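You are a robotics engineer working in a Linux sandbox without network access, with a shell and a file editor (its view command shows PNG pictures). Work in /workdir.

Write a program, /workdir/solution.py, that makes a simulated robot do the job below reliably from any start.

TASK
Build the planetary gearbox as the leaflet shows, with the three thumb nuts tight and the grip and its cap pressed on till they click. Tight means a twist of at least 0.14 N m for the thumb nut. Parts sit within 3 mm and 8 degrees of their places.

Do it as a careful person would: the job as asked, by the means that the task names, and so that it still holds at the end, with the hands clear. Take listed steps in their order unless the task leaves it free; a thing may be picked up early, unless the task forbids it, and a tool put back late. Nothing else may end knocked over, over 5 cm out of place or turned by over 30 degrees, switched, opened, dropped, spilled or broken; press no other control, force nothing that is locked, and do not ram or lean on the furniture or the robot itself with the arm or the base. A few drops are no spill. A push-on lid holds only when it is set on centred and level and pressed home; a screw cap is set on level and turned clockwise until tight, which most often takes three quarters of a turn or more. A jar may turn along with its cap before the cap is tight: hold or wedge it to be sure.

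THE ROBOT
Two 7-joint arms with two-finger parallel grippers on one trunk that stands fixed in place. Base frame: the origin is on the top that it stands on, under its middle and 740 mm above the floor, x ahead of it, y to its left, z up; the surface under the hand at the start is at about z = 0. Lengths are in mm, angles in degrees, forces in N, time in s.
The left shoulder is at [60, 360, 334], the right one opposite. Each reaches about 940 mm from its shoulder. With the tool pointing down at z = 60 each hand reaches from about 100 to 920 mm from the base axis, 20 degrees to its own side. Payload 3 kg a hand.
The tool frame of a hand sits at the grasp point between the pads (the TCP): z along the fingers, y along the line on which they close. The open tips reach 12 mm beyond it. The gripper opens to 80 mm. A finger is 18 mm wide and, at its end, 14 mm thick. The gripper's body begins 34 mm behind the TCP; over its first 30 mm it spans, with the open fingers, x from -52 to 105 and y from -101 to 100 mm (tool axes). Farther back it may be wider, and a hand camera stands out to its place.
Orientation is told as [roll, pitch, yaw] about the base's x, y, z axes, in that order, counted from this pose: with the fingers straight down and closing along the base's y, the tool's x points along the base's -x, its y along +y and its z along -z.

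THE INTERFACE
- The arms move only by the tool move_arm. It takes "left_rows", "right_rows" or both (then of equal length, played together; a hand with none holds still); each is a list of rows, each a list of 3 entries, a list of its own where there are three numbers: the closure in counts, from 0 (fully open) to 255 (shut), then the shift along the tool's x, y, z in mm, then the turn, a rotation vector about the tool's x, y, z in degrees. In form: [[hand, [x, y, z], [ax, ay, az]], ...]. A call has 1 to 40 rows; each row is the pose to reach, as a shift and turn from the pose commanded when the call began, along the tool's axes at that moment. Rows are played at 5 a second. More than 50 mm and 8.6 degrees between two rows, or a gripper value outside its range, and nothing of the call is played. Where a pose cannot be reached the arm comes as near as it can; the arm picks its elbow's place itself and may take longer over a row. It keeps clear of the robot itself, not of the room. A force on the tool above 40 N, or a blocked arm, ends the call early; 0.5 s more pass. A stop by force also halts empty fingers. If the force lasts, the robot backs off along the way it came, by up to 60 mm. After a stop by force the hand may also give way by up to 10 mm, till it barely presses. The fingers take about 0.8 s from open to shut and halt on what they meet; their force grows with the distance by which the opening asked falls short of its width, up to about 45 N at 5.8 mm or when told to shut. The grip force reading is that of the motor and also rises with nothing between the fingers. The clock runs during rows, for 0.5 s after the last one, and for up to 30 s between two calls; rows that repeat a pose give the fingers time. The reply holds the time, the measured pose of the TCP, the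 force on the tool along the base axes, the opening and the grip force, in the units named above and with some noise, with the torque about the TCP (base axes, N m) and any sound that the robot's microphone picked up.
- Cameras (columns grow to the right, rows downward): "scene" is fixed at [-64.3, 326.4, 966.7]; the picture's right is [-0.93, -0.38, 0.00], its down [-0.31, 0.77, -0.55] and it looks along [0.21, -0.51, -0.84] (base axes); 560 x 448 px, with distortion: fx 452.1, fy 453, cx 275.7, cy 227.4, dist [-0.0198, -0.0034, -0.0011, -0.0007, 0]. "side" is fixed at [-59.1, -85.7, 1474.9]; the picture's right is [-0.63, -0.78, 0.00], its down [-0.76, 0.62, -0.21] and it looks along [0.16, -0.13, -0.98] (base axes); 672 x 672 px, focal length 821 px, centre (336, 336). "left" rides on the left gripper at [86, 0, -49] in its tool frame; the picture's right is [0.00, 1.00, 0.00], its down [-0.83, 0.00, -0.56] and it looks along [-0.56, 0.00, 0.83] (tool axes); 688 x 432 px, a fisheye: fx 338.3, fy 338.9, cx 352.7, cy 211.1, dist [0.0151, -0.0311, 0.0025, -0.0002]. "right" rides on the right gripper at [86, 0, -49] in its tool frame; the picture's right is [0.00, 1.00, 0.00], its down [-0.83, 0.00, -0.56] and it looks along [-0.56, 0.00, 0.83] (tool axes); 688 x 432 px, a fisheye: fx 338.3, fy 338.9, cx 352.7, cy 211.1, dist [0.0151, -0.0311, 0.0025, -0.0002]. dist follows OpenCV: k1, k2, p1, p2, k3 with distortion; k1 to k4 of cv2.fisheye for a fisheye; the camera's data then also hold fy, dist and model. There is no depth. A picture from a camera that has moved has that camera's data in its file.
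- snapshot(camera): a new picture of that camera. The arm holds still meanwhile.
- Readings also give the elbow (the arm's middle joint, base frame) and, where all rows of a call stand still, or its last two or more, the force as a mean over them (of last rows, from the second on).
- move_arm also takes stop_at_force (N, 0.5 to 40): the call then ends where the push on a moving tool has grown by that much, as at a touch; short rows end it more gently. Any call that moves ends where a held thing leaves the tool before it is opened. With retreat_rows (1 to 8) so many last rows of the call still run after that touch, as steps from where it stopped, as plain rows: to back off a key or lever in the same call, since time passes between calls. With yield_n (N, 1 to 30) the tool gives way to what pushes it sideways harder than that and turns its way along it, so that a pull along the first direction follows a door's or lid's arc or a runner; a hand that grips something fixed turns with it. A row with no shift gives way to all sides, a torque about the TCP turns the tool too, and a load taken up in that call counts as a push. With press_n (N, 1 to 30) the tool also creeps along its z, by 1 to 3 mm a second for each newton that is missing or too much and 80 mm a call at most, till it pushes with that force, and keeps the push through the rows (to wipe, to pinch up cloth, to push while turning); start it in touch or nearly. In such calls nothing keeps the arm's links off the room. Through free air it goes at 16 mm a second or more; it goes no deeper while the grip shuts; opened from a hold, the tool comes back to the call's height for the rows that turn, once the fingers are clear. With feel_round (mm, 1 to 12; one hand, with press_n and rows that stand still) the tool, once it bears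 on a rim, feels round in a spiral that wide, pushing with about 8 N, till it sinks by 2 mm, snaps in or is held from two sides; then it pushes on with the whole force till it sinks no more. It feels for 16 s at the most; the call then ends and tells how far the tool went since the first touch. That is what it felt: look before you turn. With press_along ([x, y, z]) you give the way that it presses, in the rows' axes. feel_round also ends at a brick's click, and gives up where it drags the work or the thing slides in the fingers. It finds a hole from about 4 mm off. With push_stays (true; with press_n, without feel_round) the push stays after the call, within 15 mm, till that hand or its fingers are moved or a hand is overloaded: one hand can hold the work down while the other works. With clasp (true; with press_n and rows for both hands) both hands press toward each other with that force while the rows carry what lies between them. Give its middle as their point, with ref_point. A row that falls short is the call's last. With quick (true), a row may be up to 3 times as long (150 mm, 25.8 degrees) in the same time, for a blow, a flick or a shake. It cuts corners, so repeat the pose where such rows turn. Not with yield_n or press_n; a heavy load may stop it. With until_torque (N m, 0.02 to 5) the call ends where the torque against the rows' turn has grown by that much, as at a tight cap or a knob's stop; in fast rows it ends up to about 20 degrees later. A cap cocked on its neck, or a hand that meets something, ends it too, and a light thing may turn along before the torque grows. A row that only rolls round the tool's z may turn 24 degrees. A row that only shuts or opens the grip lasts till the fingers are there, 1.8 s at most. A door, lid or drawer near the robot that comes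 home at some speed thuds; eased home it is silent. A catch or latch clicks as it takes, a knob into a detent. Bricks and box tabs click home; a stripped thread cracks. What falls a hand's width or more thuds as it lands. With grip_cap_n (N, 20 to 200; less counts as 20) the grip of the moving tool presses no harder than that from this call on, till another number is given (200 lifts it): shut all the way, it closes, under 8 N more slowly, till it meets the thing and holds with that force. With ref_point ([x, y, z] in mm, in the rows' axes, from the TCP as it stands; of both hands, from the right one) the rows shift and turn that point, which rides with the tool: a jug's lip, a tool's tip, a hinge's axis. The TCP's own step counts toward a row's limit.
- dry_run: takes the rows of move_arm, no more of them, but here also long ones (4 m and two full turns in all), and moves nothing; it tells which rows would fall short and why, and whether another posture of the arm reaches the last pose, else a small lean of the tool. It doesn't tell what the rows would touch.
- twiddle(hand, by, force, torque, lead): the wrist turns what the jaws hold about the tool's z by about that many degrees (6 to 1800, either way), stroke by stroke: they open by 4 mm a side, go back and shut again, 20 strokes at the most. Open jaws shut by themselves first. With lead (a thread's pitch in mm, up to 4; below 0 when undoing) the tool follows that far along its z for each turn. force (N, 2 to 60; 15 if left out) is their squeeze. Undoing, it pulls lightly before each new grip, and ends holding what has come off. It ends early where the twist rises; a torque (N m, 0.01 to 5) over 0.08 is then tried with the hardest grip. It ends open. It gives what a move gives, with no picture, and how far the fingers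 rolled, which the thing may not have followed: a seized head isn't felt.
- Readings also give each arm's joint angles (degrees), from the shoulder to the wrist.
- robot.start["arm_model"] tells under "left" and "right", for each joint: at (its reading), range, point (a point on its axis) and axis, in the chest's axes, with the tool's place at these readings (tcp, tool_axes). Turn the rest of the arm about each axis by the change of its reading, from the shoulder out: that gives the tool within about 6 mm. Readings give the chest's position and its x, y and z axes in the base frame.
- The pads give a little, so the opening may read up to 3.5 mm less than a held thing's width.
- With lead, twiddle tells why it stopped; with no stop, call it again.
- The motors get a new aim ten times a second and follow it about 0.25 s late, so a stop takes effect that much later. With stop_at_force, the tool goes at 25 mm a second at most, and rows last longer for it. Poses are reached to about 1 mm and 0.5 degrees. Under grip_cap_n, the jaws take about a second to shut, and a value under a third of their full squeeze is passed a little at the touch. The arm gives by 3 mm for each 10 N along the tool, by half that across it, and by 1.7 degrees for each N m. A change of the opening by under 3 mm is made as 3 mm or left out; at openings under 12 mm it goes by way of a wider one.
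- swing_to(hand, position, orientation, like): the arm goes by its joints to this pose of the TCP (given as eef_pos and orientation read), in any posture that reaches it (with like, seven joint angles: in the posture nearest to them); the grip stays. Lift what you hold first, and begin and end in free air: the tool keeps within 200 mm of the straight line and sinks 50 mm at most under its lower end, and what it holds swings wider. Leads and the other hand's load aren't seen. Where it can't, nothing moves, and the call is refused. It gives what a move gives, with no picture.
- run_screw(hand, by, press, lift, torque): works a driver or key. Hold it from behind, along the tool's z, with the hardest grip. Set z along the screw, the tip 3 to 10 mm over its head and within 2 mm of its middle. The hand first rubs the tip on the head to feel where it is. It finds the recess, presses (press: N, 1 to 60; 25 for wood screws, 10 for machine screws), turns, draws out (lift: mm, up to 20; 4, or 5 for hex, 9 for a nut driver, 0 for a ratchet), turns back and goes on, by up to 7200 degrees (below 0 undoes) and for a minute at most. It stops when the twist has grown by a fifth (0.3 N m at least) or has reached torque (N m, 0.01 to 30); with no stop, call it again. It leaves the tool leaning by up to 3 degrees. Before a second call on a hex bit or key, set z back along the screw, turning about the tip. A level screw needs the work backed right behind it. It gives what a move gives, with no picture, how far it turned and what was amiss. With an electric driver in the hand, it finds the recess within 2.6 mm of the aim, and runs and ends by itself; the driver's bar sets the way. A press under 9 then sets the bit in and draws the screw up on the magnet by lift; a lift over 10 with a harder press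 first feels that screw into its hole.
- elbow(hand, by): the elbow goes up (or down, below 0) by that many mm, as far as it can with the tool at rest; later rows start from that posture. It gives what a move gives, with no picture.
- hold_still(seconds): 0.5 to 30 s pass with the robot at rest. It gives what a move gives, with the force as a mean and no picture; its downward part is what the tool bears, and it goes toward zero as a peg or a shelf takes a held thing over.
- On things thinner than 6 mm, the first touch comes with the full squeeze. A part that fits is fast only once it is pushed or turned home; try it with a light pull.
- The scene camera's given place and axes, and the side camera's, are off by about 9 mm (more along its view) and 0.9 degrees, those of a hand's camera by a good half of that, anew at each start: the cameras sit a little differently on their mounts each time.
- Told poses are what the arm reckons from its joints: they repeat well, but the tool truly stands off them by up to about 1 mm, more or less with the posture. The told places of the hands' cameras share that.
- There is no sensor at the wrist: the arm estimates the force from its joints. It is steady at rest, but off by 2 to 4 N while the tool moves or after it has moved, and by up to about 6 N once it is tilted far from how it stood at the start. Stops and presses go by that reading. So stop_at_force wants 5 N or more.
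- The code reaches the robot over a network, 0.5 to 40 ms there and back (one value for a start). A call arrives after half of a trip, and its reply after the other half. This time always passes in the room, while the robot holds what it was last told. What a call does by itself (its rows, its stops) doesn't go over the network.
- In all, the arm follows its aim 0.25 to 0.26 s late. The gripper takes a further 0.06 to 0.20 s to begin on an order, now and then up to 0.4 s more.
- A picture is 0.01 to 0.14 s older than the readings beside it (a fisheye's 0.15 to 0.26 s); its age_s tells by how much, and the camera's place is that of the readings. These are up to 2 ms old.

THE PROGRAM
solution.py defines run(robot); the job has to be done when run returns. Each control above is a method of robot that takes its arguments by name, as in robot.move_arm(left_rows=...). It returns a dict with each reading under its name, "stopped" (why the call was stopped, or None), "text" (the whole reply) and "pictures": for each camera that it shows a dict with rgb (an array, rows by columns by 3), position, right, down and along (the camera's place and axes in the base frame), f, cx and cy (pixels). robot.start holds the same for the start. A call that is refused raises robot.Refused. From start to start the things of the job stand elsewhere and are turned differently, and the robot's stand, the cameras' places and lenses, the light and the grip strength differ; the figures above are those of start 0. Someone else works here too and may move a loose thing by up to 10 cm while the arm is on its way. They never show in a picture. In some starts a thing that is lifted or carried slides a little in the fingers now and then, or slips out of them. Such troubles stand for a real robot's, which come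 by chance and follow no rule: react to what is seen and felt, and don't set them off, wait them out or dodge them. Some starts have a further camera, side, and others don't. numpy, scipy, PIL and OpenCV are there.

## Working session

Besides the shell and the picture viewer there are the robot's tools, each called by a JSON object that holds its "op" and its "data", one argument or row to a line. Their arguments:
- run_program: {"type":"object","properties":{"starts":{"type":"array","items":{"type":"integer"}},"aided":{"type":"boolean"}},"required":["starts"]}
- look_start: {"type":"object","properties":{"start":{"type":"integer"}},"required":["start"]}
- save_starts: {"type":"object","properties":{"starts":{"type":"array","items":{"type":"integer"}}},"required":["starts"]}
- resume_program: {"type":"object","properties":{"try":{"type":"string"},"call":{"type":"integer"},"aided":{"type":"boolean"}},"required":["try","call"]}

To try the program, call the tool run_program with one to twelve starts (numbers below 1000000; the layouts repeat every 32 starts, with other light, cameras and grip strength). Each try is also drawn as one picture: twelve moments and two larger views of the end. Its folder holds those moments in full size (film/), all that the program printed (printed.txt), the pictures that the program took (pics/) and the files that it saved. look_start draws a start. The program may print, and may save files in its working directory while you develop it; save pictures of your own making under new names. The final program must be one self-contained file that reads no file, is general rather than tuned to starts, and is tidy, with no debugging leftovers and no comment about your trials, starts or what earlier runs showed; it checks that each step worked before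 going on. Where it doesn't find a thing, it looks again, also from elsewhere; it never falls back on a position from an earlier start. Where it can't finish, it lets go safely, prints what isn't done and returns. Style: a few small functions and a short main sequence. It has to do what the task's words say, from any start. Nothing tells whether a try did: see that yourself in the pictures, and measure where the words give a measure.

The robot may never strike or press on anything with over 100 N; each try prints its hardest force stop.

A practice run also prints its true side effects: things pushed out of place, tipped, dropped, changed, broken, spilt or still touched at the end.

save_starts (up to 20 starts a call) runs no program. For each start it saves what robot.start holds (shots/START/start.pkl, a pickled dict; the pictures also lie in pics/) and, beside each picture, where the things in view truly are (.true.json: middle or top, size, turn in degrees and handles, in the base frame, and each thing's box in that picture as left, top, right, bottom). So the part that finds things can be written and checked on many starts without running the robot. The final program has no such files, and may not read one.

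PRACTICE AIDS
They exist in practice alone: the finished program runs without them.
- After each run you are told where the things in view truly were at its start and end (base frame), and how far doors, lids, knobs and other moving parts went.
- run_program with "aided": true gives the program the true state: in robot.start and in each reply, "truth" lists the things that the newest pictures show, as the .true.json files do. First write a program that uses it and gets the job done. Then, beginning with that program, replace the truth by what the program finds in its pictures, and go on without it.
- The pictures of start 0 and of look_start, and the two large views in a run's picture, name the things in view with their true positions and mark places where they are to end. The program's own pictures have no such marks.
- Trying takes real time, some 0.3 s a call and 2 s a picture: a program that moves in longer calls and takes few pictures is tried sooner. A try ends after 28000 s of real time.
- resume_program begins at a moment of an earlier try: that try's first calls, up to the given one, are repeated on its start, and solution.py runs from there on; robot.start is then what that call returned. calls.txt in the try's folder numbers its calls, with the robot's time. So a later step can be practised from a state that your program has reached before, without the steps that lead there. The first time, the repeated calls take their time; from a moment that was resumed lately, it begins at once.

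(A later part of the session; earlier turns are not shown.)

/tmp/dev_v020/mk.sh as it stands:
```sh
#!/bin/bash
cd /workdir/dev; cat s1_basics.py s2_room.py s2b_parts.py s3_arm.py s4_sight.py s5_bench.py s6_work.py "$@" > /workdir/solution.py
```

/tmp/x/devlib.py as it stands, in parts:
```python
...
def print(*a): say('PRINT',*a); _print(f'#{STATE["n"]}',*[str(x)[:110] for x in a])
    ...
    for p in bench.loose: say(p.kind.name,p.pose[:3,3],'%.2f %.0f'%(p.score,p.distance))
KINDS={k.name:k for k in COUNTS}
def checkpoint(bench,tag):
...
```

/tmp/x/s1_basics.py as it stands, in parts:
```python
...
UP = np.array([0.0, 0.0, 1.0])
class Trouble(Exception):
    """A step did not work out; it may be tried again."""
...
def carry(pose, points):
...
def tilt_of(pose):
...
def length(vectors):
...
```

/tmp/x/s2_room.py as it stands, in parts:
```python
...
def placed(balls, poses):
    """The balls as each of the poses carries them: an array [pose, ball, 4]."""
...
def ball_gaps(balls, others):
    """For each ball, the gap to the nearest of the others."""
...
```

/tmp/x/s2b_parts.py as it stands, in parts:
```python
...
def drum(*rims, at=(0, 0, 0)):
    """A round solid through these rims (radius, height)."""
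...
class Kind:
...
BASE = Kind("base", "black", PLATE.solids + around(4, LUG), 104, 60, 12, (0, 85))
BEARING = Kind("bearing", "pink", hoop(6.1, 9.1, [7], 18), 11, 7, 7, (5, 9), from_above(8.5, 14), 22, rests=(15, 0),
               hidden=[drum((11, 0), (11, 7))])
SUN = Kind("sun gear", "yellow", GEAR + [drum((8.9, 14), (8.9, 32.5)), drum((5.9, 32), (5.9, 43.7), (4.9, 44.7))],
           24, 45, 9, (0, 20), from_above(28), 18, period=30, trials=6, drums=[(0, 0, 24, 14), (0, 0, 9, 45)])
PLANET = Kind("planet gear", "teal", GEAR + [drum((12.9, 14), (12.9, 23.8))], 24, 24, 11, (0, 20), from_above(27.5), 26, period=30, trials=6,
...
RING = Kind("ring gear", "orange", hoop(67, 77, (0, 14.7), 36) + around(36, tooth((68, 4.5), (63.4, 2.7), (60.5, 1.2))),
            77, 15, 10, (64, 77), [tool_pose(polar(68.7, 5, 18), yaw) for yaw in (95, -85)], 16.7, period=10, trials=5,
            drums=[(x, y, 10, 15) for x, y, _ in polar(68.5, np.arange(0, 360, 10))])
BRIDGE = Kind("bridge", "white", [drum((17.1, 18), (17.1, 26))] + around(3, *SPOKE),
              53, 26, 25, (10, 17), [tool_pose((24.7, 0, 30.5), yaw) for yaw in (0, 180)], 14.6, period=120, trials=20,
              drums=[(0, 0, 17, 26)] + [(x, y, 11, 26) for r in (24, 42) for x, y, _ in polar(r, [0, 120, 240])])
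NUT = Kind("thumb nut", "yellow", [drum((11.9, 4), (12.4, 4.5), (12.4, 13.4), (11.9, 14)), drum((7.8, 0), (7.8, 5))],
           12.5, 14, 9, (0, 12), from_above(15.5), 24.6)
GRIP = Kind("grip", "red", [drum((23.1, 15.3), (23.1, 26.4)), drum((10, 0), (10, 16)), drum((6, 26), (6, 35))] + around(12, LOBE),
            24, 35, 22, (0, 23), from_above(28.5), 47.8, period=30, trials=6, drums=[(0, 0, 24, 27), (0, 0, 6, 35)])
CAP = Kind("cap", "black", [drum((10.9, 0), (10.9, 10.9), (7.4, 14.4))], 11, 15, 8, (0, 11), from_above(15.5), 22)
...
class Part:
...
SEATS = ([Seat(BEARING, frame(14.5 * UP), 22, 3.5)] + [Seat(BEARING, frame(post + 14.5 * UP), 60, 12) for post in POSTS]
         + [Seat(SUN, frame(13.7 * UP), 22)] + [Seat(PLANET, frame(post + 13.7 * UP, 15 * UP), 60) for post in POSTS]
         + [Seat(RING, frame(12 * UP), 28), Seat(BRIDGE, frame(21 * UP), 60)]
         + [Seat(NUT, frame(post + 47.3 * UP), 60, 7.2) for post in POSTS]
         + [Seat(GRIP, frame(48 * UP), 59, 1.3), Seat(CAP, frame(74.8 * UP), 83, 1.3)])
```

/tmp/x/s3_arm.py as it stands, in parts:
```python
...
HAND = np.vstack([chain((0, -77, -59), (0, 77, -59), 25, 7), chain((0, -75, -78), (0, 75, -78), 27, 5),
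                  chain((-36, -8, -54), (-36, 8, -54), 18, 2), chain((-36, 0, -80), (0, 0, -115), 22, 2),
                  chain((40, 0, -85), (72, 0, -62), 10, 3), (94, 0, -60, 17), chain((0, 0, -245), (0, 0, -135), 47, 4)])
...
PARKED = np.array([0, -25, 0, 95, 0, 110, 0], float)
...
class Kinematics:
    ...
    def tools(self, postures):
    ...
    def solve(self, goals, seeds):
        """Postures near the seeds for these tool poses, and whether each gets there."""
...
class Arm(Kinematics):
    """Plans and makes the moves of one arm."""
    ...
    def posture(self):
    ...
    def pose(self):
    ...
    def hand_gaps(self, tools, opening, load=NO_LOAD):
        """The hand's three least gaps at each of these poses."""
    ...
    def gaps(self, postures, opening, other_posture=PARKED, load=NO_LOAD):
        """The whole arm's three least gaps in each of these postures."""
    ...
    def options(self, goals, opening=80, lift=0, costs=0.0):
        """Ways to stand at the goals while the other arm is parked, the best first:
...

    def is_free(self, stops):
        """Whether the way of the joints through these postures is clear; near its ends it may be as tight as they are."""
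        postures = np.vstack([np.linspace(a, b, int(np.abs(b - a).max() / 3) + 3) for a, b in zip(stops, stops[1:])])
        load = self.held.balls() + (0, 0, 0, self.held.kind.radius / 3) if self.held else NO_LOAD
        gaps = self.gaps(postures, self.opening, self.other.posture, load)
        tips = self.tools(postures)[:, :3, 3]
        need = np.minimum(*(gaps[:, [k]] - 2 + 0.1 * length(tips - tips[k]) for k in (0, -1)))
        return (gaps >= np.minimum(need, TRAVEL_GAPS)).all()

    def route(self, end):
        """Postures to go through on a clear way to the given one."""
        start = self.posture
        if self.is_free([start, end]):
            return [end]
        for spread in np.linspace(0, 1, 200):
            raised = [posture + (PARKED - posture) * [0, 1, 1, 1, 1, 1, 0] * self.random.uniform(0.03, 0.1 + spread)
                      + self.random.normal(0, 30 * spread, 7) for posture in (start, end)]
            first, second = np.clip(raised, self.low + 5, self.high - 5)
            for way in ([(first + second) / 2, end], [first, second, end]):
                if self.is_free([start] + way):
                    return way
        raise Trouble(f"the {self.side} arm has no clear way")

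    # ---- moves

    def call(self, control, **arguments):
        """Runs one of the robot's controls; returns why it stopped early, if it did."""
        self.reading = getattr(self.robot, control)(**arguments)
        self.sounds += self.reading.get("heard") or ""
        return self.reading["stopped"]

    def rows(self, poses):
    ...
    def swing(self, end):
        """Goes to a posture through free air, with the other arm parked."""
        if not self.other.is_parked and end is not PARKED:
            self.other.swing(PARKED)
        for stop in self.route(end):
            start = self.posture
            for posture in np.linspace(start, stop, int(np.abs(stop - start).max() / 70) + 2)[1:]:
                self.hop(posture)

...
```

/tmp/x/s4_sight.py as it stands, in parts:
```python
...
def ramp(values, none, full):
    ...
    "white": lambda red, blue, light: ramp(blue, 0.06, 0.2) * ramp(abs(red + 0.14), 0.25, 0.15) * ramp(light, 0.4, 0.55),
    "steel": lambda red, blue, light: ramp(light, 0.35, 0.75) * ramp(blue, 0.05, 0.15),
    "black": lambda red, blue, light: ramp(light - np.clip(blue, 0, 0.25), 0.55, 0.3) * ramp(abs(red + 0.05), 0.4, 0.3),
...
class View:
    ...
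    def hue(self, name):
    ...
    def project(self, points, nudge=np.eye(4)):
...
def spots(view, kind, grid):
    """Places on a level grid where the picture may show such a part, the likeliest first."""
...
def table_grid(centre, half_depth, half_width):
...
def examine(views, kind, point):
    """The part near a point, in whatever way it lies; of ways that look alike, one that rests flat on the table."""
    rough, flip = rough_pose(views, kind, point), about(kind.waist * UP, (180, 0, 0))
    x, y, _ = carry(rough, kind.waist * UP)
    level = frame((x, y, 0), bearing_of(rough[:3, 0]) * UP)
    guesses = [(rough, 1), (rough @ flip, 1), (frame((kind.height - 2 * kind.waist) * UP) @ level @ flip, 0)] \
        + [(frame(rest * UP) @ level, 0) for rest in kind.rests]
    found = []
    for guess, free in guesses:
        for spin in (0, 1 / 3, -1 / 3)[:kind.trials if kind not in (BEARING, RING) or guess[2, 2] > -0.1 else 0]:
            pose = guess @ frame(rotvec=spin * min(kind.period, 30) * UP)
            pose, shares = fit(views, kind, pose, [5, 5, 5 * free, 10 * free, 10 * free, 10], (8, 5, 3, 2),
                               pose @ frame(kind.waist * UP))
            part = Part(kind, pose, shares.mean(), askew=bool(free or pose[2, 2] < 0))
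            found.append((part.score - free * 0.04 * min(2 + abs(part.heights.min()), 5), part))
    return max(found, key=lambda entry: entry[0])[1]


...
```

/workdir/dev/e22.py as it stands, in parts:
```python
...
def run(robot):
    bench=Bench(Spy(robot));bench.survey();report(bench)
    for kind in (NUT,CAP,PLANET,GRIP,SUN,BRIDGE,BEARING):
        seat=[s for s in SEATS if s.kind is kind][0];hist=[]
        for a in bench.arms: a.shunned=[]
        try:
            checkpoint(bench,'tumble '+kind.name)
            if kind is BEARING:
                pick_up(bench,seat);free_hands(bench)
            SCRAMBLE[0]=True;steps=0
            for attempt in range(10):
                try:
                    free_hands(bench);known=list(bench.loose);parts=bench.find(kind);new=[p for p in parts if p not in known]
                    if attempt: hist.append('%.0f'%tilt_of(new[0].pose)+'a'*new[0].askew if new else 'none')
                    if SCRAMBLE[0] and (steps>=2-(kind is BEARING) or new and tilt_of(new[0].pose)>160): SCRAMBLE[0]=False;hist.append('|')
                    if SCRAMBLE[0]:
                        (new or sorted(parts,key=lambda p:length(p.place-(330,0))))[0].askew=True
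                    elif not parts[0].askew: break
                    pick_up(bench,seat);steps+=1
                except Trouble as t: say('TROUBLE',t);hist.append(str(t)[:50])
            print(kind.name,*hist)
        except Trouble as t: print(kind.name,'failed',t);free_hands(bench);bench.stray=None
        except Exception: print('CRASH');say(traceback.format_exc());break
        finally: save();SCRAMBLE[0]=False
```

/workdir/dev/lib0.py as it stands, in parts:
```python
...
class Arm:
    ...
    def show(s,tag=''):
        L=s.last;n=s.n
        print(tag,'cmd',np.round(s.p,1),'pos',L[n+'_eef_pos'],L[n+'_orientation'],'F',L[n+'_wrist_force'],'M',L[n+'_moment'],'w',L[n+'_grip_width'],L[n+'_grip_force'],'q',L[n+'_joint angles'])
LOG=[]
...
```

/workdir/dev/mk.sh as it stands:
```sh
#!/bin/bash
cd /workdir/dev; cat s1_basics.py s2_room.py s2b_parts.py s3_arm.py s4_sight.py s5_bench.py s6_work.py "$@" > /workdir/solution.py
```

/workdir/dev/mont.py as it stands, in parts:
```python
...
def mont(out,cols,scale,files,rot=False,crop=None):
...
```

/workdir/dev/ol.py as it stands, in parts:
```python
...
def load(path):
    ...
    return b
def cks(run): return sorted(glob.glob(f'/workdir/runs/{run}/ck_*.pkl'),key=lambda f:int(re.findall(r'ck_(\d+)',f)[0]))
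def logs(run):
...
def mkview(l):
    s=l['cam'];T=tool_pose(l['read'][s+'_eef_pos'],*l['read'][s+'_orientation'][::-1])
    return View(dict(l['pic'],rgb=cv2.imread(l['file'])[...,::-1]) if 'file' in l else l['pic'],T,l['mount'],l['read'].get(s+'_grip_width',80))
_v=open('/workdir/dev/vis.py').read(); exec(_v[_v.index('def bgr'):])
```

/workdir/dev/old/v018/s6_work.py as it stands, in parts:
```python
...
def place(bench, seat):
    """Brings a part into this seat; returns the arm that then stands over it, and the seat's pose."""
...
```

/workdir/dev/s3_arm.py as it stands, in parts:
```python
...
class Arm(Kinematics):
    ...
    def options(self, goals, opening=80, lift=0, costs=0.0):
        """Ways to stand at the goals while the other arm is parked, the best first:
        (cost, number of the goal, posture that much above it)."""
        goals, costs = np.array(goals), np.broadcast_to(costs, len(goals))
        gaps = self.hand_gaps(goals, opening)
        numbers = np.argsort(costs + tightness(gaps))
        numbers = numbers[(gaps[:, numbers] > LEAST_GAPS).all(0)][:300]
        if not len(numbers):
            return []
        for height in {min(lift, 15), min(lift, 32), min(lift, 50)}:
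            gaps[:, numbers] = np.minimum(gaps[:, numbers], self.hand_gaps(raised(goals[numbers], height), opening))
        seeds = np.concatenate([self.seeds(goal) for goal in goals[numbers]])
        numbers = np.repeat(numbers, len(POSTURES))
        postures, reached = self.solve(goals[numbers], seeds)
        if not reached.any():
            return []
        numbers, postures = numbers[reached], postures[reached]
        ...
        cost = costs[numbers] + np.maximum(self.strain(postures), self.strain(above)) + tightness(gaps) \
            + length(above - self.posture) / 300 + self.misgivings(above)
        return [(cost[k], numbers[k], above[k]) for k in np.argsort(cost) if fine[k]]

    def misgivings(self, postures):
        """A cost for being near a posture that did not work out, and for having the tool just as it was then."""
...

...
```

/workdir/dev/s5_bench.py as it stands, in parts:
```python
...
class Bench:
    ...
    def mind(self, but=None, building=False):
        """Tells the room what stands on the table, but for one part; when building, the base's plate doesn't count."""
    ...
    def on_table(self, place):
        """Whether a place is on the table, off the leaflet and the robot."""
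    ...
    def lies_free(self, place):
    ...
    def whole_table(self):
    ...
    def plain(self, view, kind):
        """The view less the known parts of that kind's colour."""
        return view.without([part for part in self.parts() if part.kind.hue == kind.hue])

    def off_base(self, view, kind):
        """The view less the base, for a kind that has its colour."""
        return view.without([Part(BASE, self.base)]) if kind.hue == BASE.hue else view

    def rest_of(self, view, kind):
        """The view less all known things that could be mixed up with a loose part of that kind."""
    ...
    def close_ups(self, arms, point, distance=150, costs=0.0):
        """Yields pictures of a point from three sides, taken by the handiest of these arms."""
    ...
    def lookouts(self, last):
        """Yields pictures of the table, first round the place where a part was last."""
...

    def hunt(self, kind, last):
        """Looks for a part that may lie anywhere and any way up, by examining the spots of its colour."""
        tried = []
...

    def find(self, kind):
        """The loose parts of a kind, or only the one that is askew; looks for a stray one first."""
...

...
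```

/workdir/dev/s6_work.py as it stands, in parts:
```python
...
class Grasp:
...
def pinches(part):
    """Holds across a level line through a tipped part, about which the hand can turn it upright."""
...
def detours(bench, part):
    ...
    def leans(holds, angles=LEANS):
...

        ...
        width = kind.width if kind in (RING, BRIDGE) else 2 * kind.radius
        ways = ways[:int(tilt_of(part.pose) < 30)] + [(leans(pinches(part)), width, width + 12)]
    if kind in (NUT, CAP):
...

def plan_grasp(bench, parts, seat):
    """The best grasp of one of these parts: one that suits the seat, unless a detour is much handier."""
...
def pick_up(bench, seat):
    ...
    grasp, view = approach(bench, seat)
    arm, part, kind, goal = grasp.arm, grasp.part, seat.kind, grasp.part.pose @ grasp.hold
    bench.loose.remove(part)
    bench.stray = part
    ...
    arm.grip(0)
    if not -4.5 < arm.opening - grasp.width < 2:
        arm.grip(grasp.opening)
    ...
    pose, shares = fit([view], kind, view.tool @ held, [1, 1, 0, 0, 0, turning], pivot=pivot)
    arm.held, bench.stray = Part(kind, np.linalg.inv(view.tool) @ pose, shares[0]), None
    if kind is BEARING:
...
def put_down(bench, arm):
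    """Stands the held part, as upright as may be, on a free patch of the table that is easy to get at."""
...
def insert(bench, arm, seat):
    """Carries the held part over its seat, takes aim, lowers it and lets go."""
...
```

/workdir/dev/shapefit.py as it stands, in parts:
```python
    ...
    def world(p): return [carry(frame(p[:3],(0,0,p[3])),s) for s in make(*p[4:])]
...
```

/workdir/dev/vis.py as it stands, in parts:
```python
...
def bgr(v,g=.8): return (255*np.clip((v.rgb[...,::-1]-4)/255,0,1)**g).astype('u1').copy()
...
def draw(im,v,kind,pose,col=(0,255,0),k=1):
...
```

View /tmp/a.png

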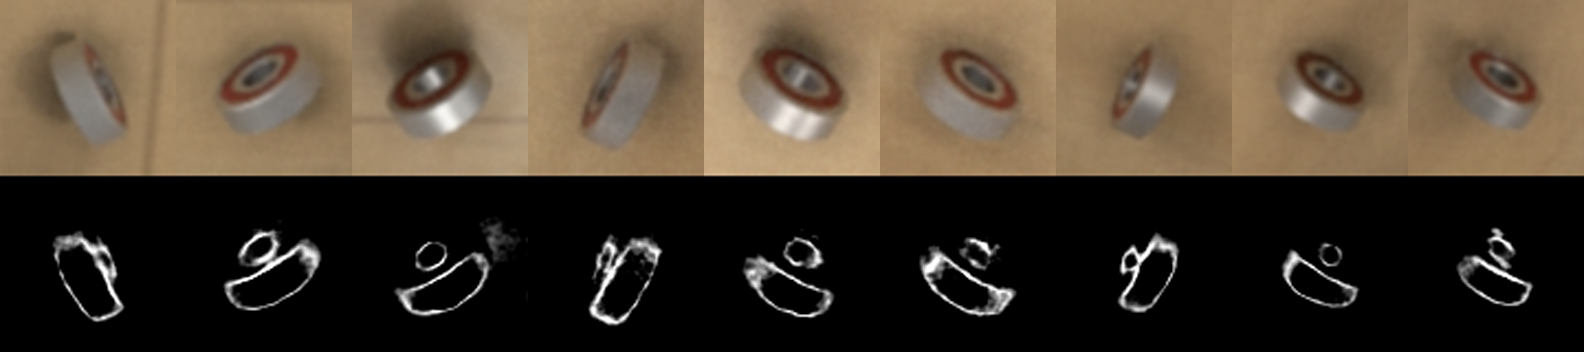

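```bash
cd /workdir/dev; python3 - <<'E'
def sub(f,a,b):
    s=open(f).read(); assert s.count(a)==1,(f,a,s.count(a)); open(f,'w').write(s.replace(a,b))
sub('s2b_parts.py',"""               hidden=[drum((11, 0), (11, 7))])
""","""               hidden=[drum((11, 0), (11, 7))])
RACE = Kind("bearing", "grey", BEARING.hidden, 11, 7, 3.5, (0, 11))  # how a bearing looks when it stands on its rim
""")
sub('s4_sight.py',"""    "steel":""","""    "grey": lambda red, blue, light: np.maximum(ramp(blue, 0.1, 0.26), ramp(red, 0.12, 0.3)),
    "steel":""")
sub('s4_sight.py',"kind not in (BEARING, RING)","kind not in (BEARING, RACE, RING)")
E
cat > t42.py <<'E'
exec(open('/workdir/dev/ol.py').read())
ims=[]
for run,ns in (('032_start215',(1806,1811,1817)),('032_start216',(1379,1384,1390)),('032_start217',(1526,1531,1537))):
    L=logs(run);ls=[min(L,key=lambda l:abs(l['n']-n)) for n in ns];V=[mkview(l) for l in ls]
    t=[t for t in ls[0]['truth'] if 'skate' in t['name'] and t.get('tilt')==90][0]
    p=examine(V,RACE,np.r_[t['centre'][:2],0]+(5,-4,0));print(carry(p.pose,3.5*UP),tilt_of(p.pose),p.score,p.askew,t['centre'])
    for v in V:
        c=v.project(np.array(t['centre'])).astype(int);sl=np.s_[c[1]-40:c[1]+40,c[0]-40:c[0]+40];im=bgr(v);draw(im,v,RACE,p.pose)
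        ims+=[np.vstack([im[sl],np.dstack([(255*v.hue('grey')).astype('u1')]*3)[sl]])]
    # the pictures in which the hunt has to spot it
    n0=max(l['n'] for l in L if l['tag']=='put_down' and l['n']<ns[0])
    for l in [l for l in L if l['n']>n0][:1]:
        v=mkview(l)
        for k in (BEARING,RACE): print('   ',k.hue,l['n'],spots(v,k,table_grid((300,0),380,660))[:6,:2].tolist())
mont('/tmp/a.png',9,2.2,ims)
E
python3 t42.py
```

```text
[304.6 151.4  11.4] 91.0286816577794 0.5889303482587064 True [305.0, 151.0, 11.0]
    pink 1802 [[538.0, 146.0], [-8.0, 42.0], [178.0, 624.0], [578.0, 170.0], [672.0, 622.0], [560.0, 146.0]]
    grey 1802 [[450.0, 358.0], [668.0, 648.0], [174.0, 648.0], [366.0, 648.0], [192.0, 38.0], [144.0, 652.0]]
[ 399.5 -283.6    3.5] 1.4787793334710982e-06 0.11616994116994117 False [399.0, -284.0, 11.0]
    pink 1314 [[632.0, -114.0], [602.0, -118.0], [30.0, -472.0], [438.0, -440.0], [164.0, -256.0], [416.0, -466.0]]
    grey 1314 [[484.0, -18.0], [496.0, -650.0], [544.0, -370.0], [138.0, -222.0], [558.0, -650.0], [342.0, -654.0]]
[ 441.5 -158.    11.6] 91.12267187207281 0.5622519841269842 True [441.0, -158.0, 11.0]
    pink 1454 [[626.0, 114.0], [552.0, 168.0], [264.0, -226.0], [574.0, 206.0], [654.0, 150.0], [284.0, -260.0]]
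    grey 1454 [[404.0, -66.0], [444.0, -154.0], [668.0, -444.0], [274.0, -66.0], [168.0, 56.0], [556.0, 180.0]]
```

View /tmp/a.png

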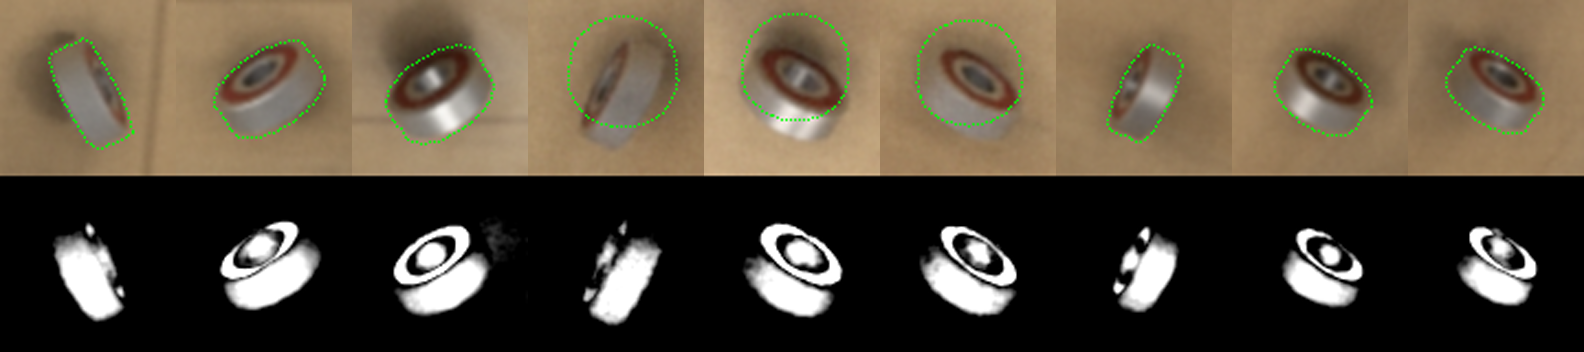

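```bash
cd /workdir/dev; python3 - <<'E'
def sub(f,a,b):
    s=open(f).read(); assert s.count(a)==1,(f,a,s.count(a)); open(f,'w').write(s.replace(a,b))
sub('s2b_parts.py',"""RACE = Kind("bearing", "grey", BEARING.hidden, 11, 7, 3.5, (0, 11))  # how a bearing looks when it stands on its rim""",
"""RACE = Kind("bearing", "grey", [drum((9.1, 0), (10.8, 0.7), (10.8, 6.3), (9.1, 7))], 11, 7, 3.5, (0, 9))  # one on its rim""")
sub('s4_sight.py',"""    "grey": lambda red, blue, light: np.maximum(ramp(blue, 0.1, 0.26), ramp(red, 0.12, 0.3)),""",
"""    "grey": lambda red, blue, light: ndimage.grey_closing(np.maximum(ramp(blue, 0.05, 0.2), ramp(red, 0.08, 0.25)), 5),""")
E
python3 t42.py
```

```text
[304.7 151.3  11.3] 90.38872384852509 0.8841425459072517 True [305.0, 151.0, 11.0]
    pink 1802 [[538.0, 146.0], [-8.0, 42.0], [178.0, 624.0], [578.0, 170.0], [672.0, 622.0], [560.0, 146.0]]
    grey 1802 [[306.0, 158.0], [140.0, 652.0], [436.0, 320.0], [-36.0, 50.0], [634.0, 40.0], [-74.0, 628.0]]
[ 399.1 -284.    12.3] 90.31124714420727 0.8362118779444278 True [399.0, -284.0, 11.0]
    pink 1314 [[632.0, -114.0], [602.0, -118.0], [30.0, -472.0], [438.0, -440.0], [164.0, -256.0], [416.0, -466.0]]
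    grey 1314 [[346.0, -654.0], [404.0, -290.0], [552.0, -368.0], [502.0, -14.0], [672.0, -424.0], [-8.0, -654.0]]
[ 441.5 -158.2   12.1] 87.75754040315664 0.7946611393756674 True [441.0, -158.0, 11.0]
    pink 1454 [[626.0, 114.0], [552.0, 168.0], [264.0, -226.0], [574.0, 206.0], [654.0, 150.0], [284.0, -260.0]]
    grey 1454 [[444.0, -152.0], [272.0, -70.0], [406.0, -70.0], [672.0, -44.0], [418.0, 178.0], [542.0, -58.0]]
```

View /tmp/a.png

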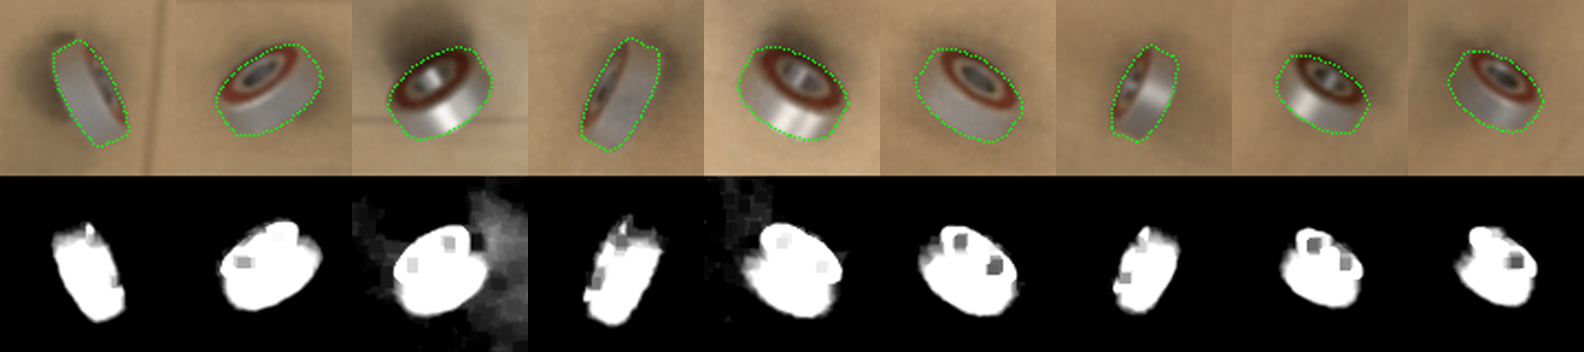

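```bash
cd /workdir/dev; python3 - <<'E'
def sub(f,a,b):
    s=open(f).read(); assert s.count(a)==1,(f,a,s.count(a)); open(f,'w').write(s.replace(a,b))
s=open('s5_bench.py').read()
a=s.index('    def hunt(self');b=s.index('    def find(self')
s=s[:a]+'''    def clues(self, view, kind):
        """The likeliest points of the table, near the camera, at which a picture shows a kind's colour."""
        points = spots(self.rest_of(view, kind), kind, self.whole_table())
        return [point for point in points if self.on_table(point[:2]) and length(point - view.tool[:3, 3]) < 550][:5]

    def inspect(self, looks, point):
        """Looks closely at a point for a part that has one of these looks; notes it and tells whether it is there."""
        views = list(self.close_ups(self.arms, point + 25 * UP))
        for look in looks:
            part = examine([self.rest_of(view, look) for view in views], look, point)
            if part.score > 0.7 and length(carry(part.pose, look.waist * UP) - point) < 45 + look.radius:
                self.loose.append(Part(looks[0], part.pose, part.score, askew=part.askew or not self.lies_free(part.place)))
                return True
        return False

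    def hunt(self, kind, last):
        """Looks for a part that may lie anywhere and any way up, by inspecting the spots of its colour."""
        looks, tried = [BEARING, RACE] if kind is BEARING else [kind], []
        for view in self.lookouts(last):
            points = [point for look in looks for point in self.clues(view, look)]
            for point in sorted(points, key=lambda point: length(point[:2] - last))[:1 + len(looks)]:
                if all(length(point - other) > 25 for other in tried):
                    tried.append(point)
                    with contextlib.suppress(Trouble):
                        if self.inspect(looks, point):
                            return
        self.vain_hunts += 1

'''+s[b:]
open('s5_bench.py','w').write(s)
sub('s5_bench.py',"if part.kind.hue == kind.hue])","if part.kind.hue == kind.hue or kind is RACE])")
sub('s5_bench.py',"if kind.hue == BASE.hue else view","if kind in (CAP, RACE) else view")
sub('s6_work.py',"""    arm, part, kind, goal = grasp.arm, grasp.part, seat.kind, grasp.part.pose @ grasp.hold
""","""    arm, part, goal = grasp.arm, grasp.part, grasp.part.pose @ grasp.hold
    kind = RACE if part.kind is BEARING and tilt_of(part.pose) > 45 else part.kind
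""")
sub('s6_work.py',"Part(kind, np.linalg.inv(view.tool) @ pose, shares[0]), None","Part(part.kind, np.linalg.inv(view.tool) @ pose, shares[0]), None")
sub('s6_work.py',"""    if not -4.5 < arm.opening - grasp.width < 2:""","""    if not -4.5 < arm.opening - grasp.width < (9 if kind is BRIDGE and part.askew else 2):  # its feet are wider""")
sub('s6_work.py',"[(leans(pinches(part)), width, width + 12)]","[(leans(pinches(part)), width, width + 12 + 6 * (kind is BRIDGE))]")
sub('s3_arm.py',"""            + length(above - self.posture) / 300 + self.misgivings(above)
""","""            + length(above - self.posture) / 300 + self.misgivings(above) + self.arcs(above) / ARC * bool(self.held)
""")
sub('s3_arm.py',"""    def misgivings(self""","""    def arcs(self, postures):
        \"\"\"How far the tool would swing off the straight line on its way to these postures.\"\"\"
        here, midway, there = (self.tools(self.posture + share * (postures - self.posture))[:, :3, 3] for share in (0, 0.5, 1))
        return length(midway - (here + there) / 2)

    def misgivings(self""")
E
cat > t43.py <<'E'
exec(open('/workdir/dev/ol.py').read())
class Done(Exception): pass
def fake(self,goals,opening=80,lift=0,costs=0.0):
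    c,n,q=self.options(goals,opening,lift,costs)[0];way=[self.posture]+self.route(q)
    P=np.vstack([self.tools(np.linspace(a,b,20))[:,:3,3] for a,b in zip(way,way[1:])])
    raise Done('q %s zmax %.0f x %.0f..%.0f path %.0f vias %d'%(q.round().astype(int),P[:,2].max(),P[:,0].min(),P[:,0].max(),length(np.diff(P,axis=0)).sum(),len(way)-2))
Arm.go_above=fake;see_hold=lambda *a:None
for run,n in (('030_start206',276),('030_start198',647),('030_start196',554),('030_start198',249),('030_start198',292),('030_start207',642)):
    ck=[c for c in cks(run) if int(re.findall(r'ck_(\d+)',c)[0])<n][-1];b=load(ck);seat=SEATS[len(b.built)]
    g=plan_grasp(b,b.find(seat.kind),seat);a=g.arm;b.loose.remove(g.part)
    a.reading=dict(a.reading);a.reading[a.side+'_joint angles']=g.posture;a.reading[a.side+'_grip_width']=g.width;T=a.tools(g.posture)[0];a.reading[a.side+'_eef_pos']=T[:3,3]
    o=a.other;o.reading=dict(o.reading);o.reading[o.side+'_joint angles']=PARKED
    a.held=Part(seat.kind,np.linalg.inv(g.hold));print(run,seat.kind.name,g.part.place.round(),a.side,g.suits,g.posture.round().astype(int))
    for ARC in (1e9,80,30):
        try: insert(b,a,seat) if g.suits else put_down(b,a)
        except Done as d: print('    ',ARC,d)
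E
python3 t43.py
```

```text
Traceback (most recent call last):
  File "/workdir/dev/t43.py", line 10, in <module>
    g=plan_grasp(b,b.find(seat.kind),seat);a=g.arm;b.loose.remove(g.part)
  File "<string>", line 1243, in plan_grasp
  File "<string>", line 479, in options
NameError: name 'ARC' is not defined. Did you mean: 'Arm'?
```

```bash
cd /workdir/dev; sed -i 's/^class Done/ARC=30\nclass Done/' t43.py; python3 t43.py
```

```text
030_start206 planet gear [ 498. -165.] right True [ 24  14   0 141   0  24 -25]
     1000000000.0 q [ 56  15   0 139   0  26  41] zmax 261 x 332..498 path 477 vias 2
     80 q [ 56  15   0 139   0  26  41] zmax 280 x 239..525 path 849 vias 2
     30 q [ 56  15   0 139   0  26  41] zmax 321 x 303..534 path 819 vias 2
030_start198 thumb nut [202. 423.] left False [-21   4   1 162  -4  62  -1]
     1000000000.0 q [-24  26   0 124   5  78   3] zmax 90 x 229..418 path 201 vias 0
     80 q [-24  26   0 124   5  78   3] zmax 90 x 229..418 path 201 vias 0
     30 q [-24  26   0 124   5  78   3] zmax 90 x 229..418 path 201 vias 0
030_start196 thumb nut [558. 460.] left False [-97  54  65 146   7   4  83]
     1000000000.0 q [35 47 23 91  4 88 27] zmax 487 x 128..634 path 2185 vias 2
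     80 q [ 20  41  31 108  17  70  40] zmax 340 x 122..538 path 1679 vias 2
     30 q [  2  37  45 127  30  45  49] zmax 463 x 322..669 path 1791 vias 2
030_start198 sun gear [ 272. -446.] left False [77 61 -2 61 -3 44 17]Traceback (most recent call last):
  File "/workdir/dev/t43.py", line 16, in <module>
    try: insert(b,a,seat) if g.suits else put_down(b,a)
                                          ~~~~~~~~^^^^^
  File "<string>", line 1347, in put_down
  File "/workdir/dev/t43.py", line 5, in fake
    c,n,q=self.options(goals,opening,lift,costs)[0];way=[self.posture]+self.route(q)
                                                                       ~~~~~~~~~~^^^
  File "<string>", line 514, in route
Trouble: the left arm has no clear way
```

```bash
cd /workdir/dev; python3 - <<'E'
s=open('s3_arm.py').read()
a=s.index('    def route(self');b=s.index('    # ---- moves')
open('route_old.txt','w').write(s[a:b])
s=s[:a]+'''    def byways(self, ends, count=200):
        """Random ways between two postures by two more; some keep the tool near the straight line, some draw the arm in."""
        spread = np.linspace(0, 1, count)[:, None, None]
        shares = np.clip(self.random.uniform([[-0.3], [0.5]], [[0.5], [1.3]], (count, 2, 1)), 0, 1)
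        between, tips = (ends[0] + shares * (ends[1] - ends[0])).reshape(-1, 7), self.tools(ends)[:, :3, 3]
        goals = self.tools(between)
        goals[:, :3, 3] = (tips[0] + shares * (tips[1] - tips[0])
                           + (0.3 + spread) * self.random.normal(80 * UP, 50, (count, 2, 3))).reshape(-1, 3)
        drawn_in = ends + (PARKED - ends) * [0, 1, 1, 1, 1, 1, 0] * self.random.uniform(0.03, 0.1 + spread, (count, 2, 1)) \\
            + spread * self.random.normal(0, 30, (count, 2, 7))
        pairs = np.clip([*self.solve(goals, between)[0].reshape(count, 2, 7), *drawn_in], self.low + 5, self.high - 5)
        return np.array([[ends[0], *pair, ends[1]] for pair in pairs])

    def route(self, end):
        """Postures to go through on a clear way to the given one; a short way for the tool, so that parts are carried low."""
        if self.is_free([self.posture, end]):
            return [end]
        for _ in range(3):
            ways = self.byways(np.array([self.posture, end]))
            postures = np.linspace(ways[:, :-1], ways[:, 1:], 5, axis=2)
            tips = self.tools(postures.reshape(-1, 7))[:, :3, 3].reshape(len(ways), -1, 3)
            for way in ways[np.argsort(length(np.diff(tips, axis=1)).sum(1))]:
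                if self.is_free(way, 15) and self.is_free(way):
                    return way[1:]
        raise Trouble(f"the {self.side} arm has no clear way")

'''+s[b:]
s=s.replace("def is_free(self, stops):","def is_free(self, stops, step=3):").replace("int(np.abs(b - a).max() / 3) + 3)","int(np.abs(b - a).max() / step) + 3)")
s=s.replace("if not self.other.is_parked and end is not PARKED","if not self.other.is_parked and end is not PARKED")
open('s3_arm.py','w').write(s)
E
cat > t43.py <<'E'
exec(open('/workdir/dev/ol.py').read())
import textwrap
ARC=1e9;new=Arm.route;exec(textwrap.dedent(open('route_old.txt').read()));old=route
class Done(Exception): pass
def fake(self,goals,opening=80,lift=0,costs=0.0):
    c,n,q=self.options(goals,opening,lift,costs)[0];t=time.time();way=[self.posture]+list(self.route(q))
    P=np.vstack([self.tools(np.linspace(a,b,20))[:,:3,3] for a,b in zip(way,way[1:])])
    raise Done(P[:,2].max(),length(np.diff(P,axis=0)).sum(),len(way)-2,time.time()-t)
Arm.go_above=fake;see_hold=lambda *a:None;R=[]
for s in range(int(sys.argv[1]),32,2):
  b=world(s)
  for seat in SEATS:
    ARC=1e9
    try: g=plan_grasp(b,[p for p in b.loose if p.kind is seat.kind],seat)
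    except Trouble: continue
    a=g.arm;b.loose.remove(g.part);keep=a.reading
    a.reading=dict(a.reading);a.reading[a.side+'_joint angles']=g.posture;a.reading[a.side+'_grip_width']=g.width;a.reading[a.side+'_eef_pos']=a.tools(g.posture)[0][:3,3]
    a.held=Part(seat.kind,np.linalg.inv(g.hold));r=[]
    for Arm.route,ARC in ((old,1e9),(new,1e9),(new,60)):
        try: insert(b,a,seat) if g.suits else put_down(b,a)
        except Done as d: r.append(d.args)
        except (Trouble,IndexError): r.append((999,9999,9,9))
    r=np.array(r);R.append(r);a.held=None;a.reading=keep;b.built.append(seat)
    if r[:,0].max()>260: print(s,seat.kind.name,g.part.place,g.suits,*['| z %.0f path %.0f v%d %.1fs'%tuple(x) for x in r],flush=True)
R=np.array(R);print(len(R),'z>200',(R[:,:,0]>200).sum(0),'z>300',(R[:,:,0]>300).sum(0),'vias',(R[:,:,2]>0).sum(0),'mean path',R[:,:,1].mean(0).round(),'time',R[:,:,3].sum(0).round())
E
export OMP_NUM_THREADS=1 OPENBLAS_NUM_THREADS=1; timeout 560 python3 t43.py 0 > /tmp/o0 2>&1 & timeout 560 python3 t43.py 1 > /tmp/o1 2>&1; wait; cat /tmp/o0 /tmp/o1
```

```text
4 thumb nut [559. 460.] False | z 491 path 2209 v2 3.6s | z 142 path 758 v2 0.7s | z 230 path 781 v2 0.9s
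6 sun gear [ 272. -447.] False | z 462 path 1456 v2 1.4s | z 134 path 618 v2 0.1s | z 102 path 281 v0 0.0s
16 bearing [ 253. -451.] False | z 290 path 1126 v2 1.3s | z 105 path 656 v2 0.2s | z 126 path 619 v2 0.1s
16 planet gear [ 455. -392.] False | z 286 path 796 v2 0.7s | z 134 path 526 v2 0.1s | z 117 path 523 v2 0.1s
24 thumb nut [551. 326.] True | z 491 path 1307 v2 0.8s | z 130 path 456 v2 0.2s | z 134 path 467 v2 0.2s
240 z>200 [9 0 1] z>300 [3 0 0] vias [91 91 90] mean path [307. 271. 268.] time [18. 13. 13.]
3 thumb nut [ 14. 208.] False | z 999 path 9999 v9 9.0s | z 999 path 9999 v9 9.0s | z 999 path 9999 v9 9.0s
7 thumb nut [ 57. 467.] False | z 491 path 1665 v2 2.2s | z 123 path 804 v2 0.2s | z 160 path 790 v2 0.2s
```

```bash
cd /workdir/dev; python3 - <<'E'
s=open('s3_arm.py').read()
a=s.index('    def arcs(self');b=s.index('    def misgivings')
s=s[:a]+s[b:]
s=s.replace(" + self.arcs(above) / ARC * bool(self.held)","")
open('s3_arm.py','w').write(s)
E
cat > t44.py <<'E'
exec(open('/workdir/dev/ol.py').read())
b=world(3);b.loose=[p for p in b.loose if p.kind in(NUT,CAP,GRIP)];b.built=SEATS[:10];seat=SEATS[10]
p=[p for p in b.loose if p.place[0]<30];g=plan_grasp(b,p,seat);a=g.arm;T=g.part.pose@g.hold
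print(a.side,g.cost,g.posture.round(),g.opening,T.round(2));b.loose.remove(g.part)
b.mind();t=time.time();print('to',[w.round() for w in a.route(g.posture)],time.time()-t)
a.reading=dict(a.reading);a.reading[a.side+'_joint angles']=g.posture;a.reading[a.side+'_grip_width']=g.width;a.reading[a.side+'_eef_pos']=a.tools(g.posture)[0][:3,3]
a.held=Part(seat.kind,np.linalg.inv(g.hold))
def fake(self,goals,opening=80,lift=0,costs=0.0):
    o=self.options(goals,opening,lift,costs);print(len(o),self.gaps(self.posture,self.opening).T)
    for c,n,q in o[:40:8]:
        t=time.time()
        try: w=self.route(q);print('ok',c,q.round(),np.round(w),time.time()-t)
        except Trouble: print('no',c,q.round(),time.time()-t)
    sys.exit()
Arm.go_above=fake;put_down(b,a)
E
python3 t44.py; grep -A3 "PLAN thumb nut \[ *1[34]\.\|PLAN thumb nut \[-38" ../runs/030_start195/out.txt | cut -c1-150 | head -20
```

```text
left 4.787815494021207 [ 90.  -2.  28. 167.  -9.  56.  -5.] 36.6 [[  0.5   0.8   0.4  11.4]
 [  0.6  -0.6   0.5 204.9]
 [  0.7   0.   -0.7  18.4]
 [  0.    0.    0.    1. ]]
PLAN thumb nut [-38.12 197.21   0.  ] 1.00 left cost 15.7 lean 0 open 36.6 suits True
#623 l move_ grip t1053.0 [-41.9, 195.8, 100.1] [0.4, -0.2, -179.8] F [-0.4, -0.1, 0.5] Mz 0.09 w 37.7 
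#624 l swing approach t1055.1 [-52.8, 160.0, 91.3] [-1.6, -5.2, -121.3] F [0.8, 0.1, 0.6] Mz 0.16 w 37.7 
#625 l swing approach t1056.7 [-57.1, 133.5, 89.9] [-6.8, -6.4, -85.9] F [0.4, 0.0, -0.6] Mz 0.13 w 37.7 {'stopped': "stopped (left hand): the arm was
--
PLAN thumb nut [-38.12 197.21   0.  ] 1.00 left cost 15.4 lean 0 open 36.6 suits True
#626 l move_ grip t1064.2 [-57.0, 133.6, 89.9] [-6.8, -6.4, -85.9] F [0.2, 0.0, -0.8] Mz 0.13 w 37.7 
#627 l swing approach t1068.7 [-117.0, 90.5, 107.0] [-15.2, -4.6, -69.1] F [-0.3, -0.1, 0.5] Mz 0.16 w 37.7 {'stopped': "stopped (left hand): the arm 
PRINT Trying again, since stopped (left hand): the arm was blocked (arm near the robot's body); the commanded pose is now the measured one.
PLAN thumb nut [-38.12 197.21   0.  ] 1.00 left cost 15.4 lean 0 open 36.6 suits True
#628 l move_ grip t1077.0 [-117.0, 90.4, 107.0] [-15.2, -4.6, -69.1] F [-0.3, -0.1, 0.5] Mz 0.18 w 37.7 
#629 l swing approach t1078.0 [-117.2, 91.3, 106.7] [-15.1, -3.8, -67.1] F [-0.1, 0.5, 0.6] Mz 0.13 w 37.7 {'stopped': "stopped (left hand): the arm w
PRINT Trying again, since stopped (left hand): the arm was blocked (arm near the robot's body); the commanded pose is now the measured one.
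PLAN thumb nut [-38.12 197.21   0.  ] 1.00 left cost 4.1 lean 42 open 36.6 suits False
#630 l move_ grip t1085.6 [-117.2, 91.5, 106.7] [-15.1, -3.8, -67.0] F [-0.1, 0.6, 0.7] Mz 0.14 w 37.7 
#631 l swing approach t1089.4 [-215.5, 96.9, 130.7] [-25.3, -3.9, -70.3] F [1.3, 1.6, 0.4] Mz 0.15 w 37.7 
#632 l swing approach t1091.3 [-284.4, 126.8, 115.5] [-33.8, 2.4, -109.4] F [0.3, 0.0, 0.6] Mz 0.16 w 37.7 Traceback (most recent call last):
  File "/workdir/dev/t44.py", line 5, in <module>
    b.mind();t=time.time();print('to',[w.round() for w in a.route(g.posture)],time.time()-t)
                                                          ~~~~~~~^^^^^^^^^^^
  File "<string>", line 521, in route
Trouble: the left arm has no clear way
```

```bash
cd /workdir/dev; cat > t44.py <<'E'
exec(open('/workdir/dev/ol.py').read())
b=world(3);b.loose=[p for p in b.loose if p.kind in(NUT,CAP,GRIP)];b.built=SEATS[:10];seat=SEATS[10]
p=[p for p in b.loose if p.place[0]<30];g=plan_grasp(b,p,seat);a=g.arm;T=g.part.pose@g.hold
b.mind();a.reading=dict(a.reading);a.reading[a.side+'_grip_width']=g.opening
def parts(q):
    tools, links = a.tools(q), a.links(q)
    balls = np.concatenate([links, placed(HAND, tools)], 1)
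    other = np.vstack([a.other.links(PARKED)[0], placed(HAND, a.other.tools(PARKED))[0]])
    own = length(balls[:, 14:, None, :3] - links[:, None, :6, :3]) - balls[:, 14:, None, 3] - links[:, None, :6, 3]
    return np.c_[q,tools[:,:3,3],a.hand_gaps(tools,g.opening).T,ball_gaps(balls, other).min(1) - 14, ball_gaps(links[:, 6:], a.room.zones).min(1), own.min((1, 2))].round().astype(int)
print(parts(np.linspace(g.posture,PARKED,14)))
for op in (80,g.opening):
    a.reading[a.side+'_grip_width']=op
    ways=a.byways(np.array([PARKED,g.posture]));print(op,sum(a.is_free(w,15) for w in ways),sum(a.is_free(w,15) and a.is_free(w) for w in ways))
E
python3 t44.py
```

```text
[[ 90  -2  28 167  -9  56  -5  -2 189  88 496  51  31 267  30 120]
 [ 83  -3  26 161  -9  60  -4  14 138 112 480  33 -37 206  16 141]
 [ 76  -5  23 156  -8  64  -4  45  92 142 456  32 -22 142   4 159]
 [ 69  -7  21 150  -7  69  -4  87  56 176 427  56  -8 103  41 179]
 [ 62  -9  19 145  -7  73  -3 138  31 215 385  92  37 108  99 200]
 [ 55 -11  17 139  -6  77  -3 194  20 259 326 157 107 156 164 223]
 [ 48 -12  15 134  -5  81  -3 253  24 305 268 230 180 188 208 246]
 [ 41 -14  13 128  -4  85  -2 309  43 354 282 280 252 205 233 269]
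 [ 35 -16  11 123  -4  89  -2 359  77 405 291 331 307 218 233 291]
 [ 28 -18   9 117  -3  93  -1 400 122 457 287 393 330 269 233 309]
 [ 21 -20   6 112  -2  98  -1 428 177 509 287 460 353 340 233 318]
 [ 14 -21   4 106  -1 102  -1 441 237 560 279 525 375 384 233 327]
 [  7 -23   2 101  -1 106   0 439 300 610 289 556 395 441 233 329]
 [  0 -25   0  95   0 110   0 422 360 657 310 584 414 450 233 331]]
80 0 0
36.6 0 0
```

```bash
cd /workdir/dev; python3 - <<'E'
s=open('s3_arm.py').read()
a=s.index('    def byways(self');b=s.index('    def route(self')
s=s[:a]+'''    def byways(self, start, end, count=150):
        """Random ways between two postures by two more: with the tool near the straight line,
        with the joints moving one after another, or with the arm drawn in."""
        spread, ends = np.linspace(0, 1, count)[:, None, None], np.array([start, end])
        shares = np.clip(self.random.uniform([[-0.3], [0.5]], [[0.5], [1.3]], (count, 2, 1)), 0, 1)
        between, (here, there) = (start + shares * (end - start)).reshape(-1, 7), self.tools(ends)[:, :3, 3]
        goals = self.tools(between)
        goals[:, :3, 3] = np.vstack(here + shares * (there - here) + (0.3 + spread) * self.random.normal(80 * UP, 50, (count, 2, 3)))
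        straight = self.solve(goals, between)[0].reshape(count, 2, 7)
        staggered = start + np.sort(np.clip(self.random.uniform(-1, 2, (count, 2, 7)), 0, 1), 1) * (end - start)
        drawn_in = ends + (PARKED - ends) * [0, 1, 1, 1, 1, 1, 0] * self.random.uniform(0.03, 0.1 + spread, (count, 2, 1))
        drawn_in += spread * self.random.normal(0, 30, (count, 2, 7))
        return np.array([[start, *pair, end] for pair in np.clip([*straight, *staggered, *drawn_in], self.low + 2, self.high - 2)])

'''+s[b:]
s=s.replace("ways = self.byways(np.array([self.posture, end]))","ways = self.byways(self.posture, end)")
open('s3_arm.py','w').write(s)
E
sed -i 's/a.byways(np.array(\[PARKED,g.posture\]))/a.byways(PARKED,g.posture)/; s/^print(parts.*//' t44.py; python3 t44.py
sed -i 's/for Arm.route,ARC in ((old,1e9),(new,1e9),(new,60))/for Arm.route,ARC in ((old,1e9),(new,1e9))/; s/if r\[:,0\].max()>260/if r[:,0].max()>300 or r[1,0]>200/' t43.py
export OMP_NUM_THREADS=1 OPENBLAS_NUM_THREADS=1; timeout 570 python3 t43.py 0 > /tmp/o0 2>&1 & timeout 570 python3 t43.py 1 > /tmp/o1 2>&1; wait; cat /tmp/o0 /tmp/o1
```

```text
80 0 0
36.6 0 0
4 thumb nut [559. 460.] False | z 491 path 2209 v2 3.5s | z 647 path 1745 v2 3.5s
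6 sun gear [ 272. -447.] False | z 462 path 1456 v2 1.4s | z 136 path 617 v2 0.1s
8 thumb nut [550. 374.] True | z 328 path 654 v2 0.6s | z 100 path 327 v2 0.1s
240 z>200 [8 1] z>300 [3 1] vias [91 91] mean path [304. 275.] time [16. 21.]
3 thumb nut [ 14. 208.] False | z 999 path 9999 v9 9.0s | z 344 path 1000 v2 8.0s
7 thumb nut [ 57. 467.] False | z 448 path 1695 v2 1.5s | z 129 path 803 v2 0.1s
15 bridge [458.5 298.6] True | z 453 path 1154 v2 1.0s | z 146 path 314 v2 0.5s
31 cap [  18. -256.] False | z 482 path 1302 v2 2.3s | z 147 path 577 v2 0.2s
240 z>200 [5 1] z>300 [4 1] vias [83 83] mean path [327. 265.] time [18. 21.]
```

```bash
cd /workdir/dev; sed -i 's/for kind in (NUT,CAP,PLANET,GRIP,SUN,BRIDGE,BEARING)/for kind in (BEARING,BRIDGE)/' e22.py; sed -i 's/^KINDS={k.name:k for k in COUNTS}/KINDS={k.name:k for k in COUNTS}/' devlib.py; ./mk.sh devlib.py e22.py; (cd /tmp; python3 -c "exec(open('/workdir/solution.py').read())")
```

```text
(no output)
```

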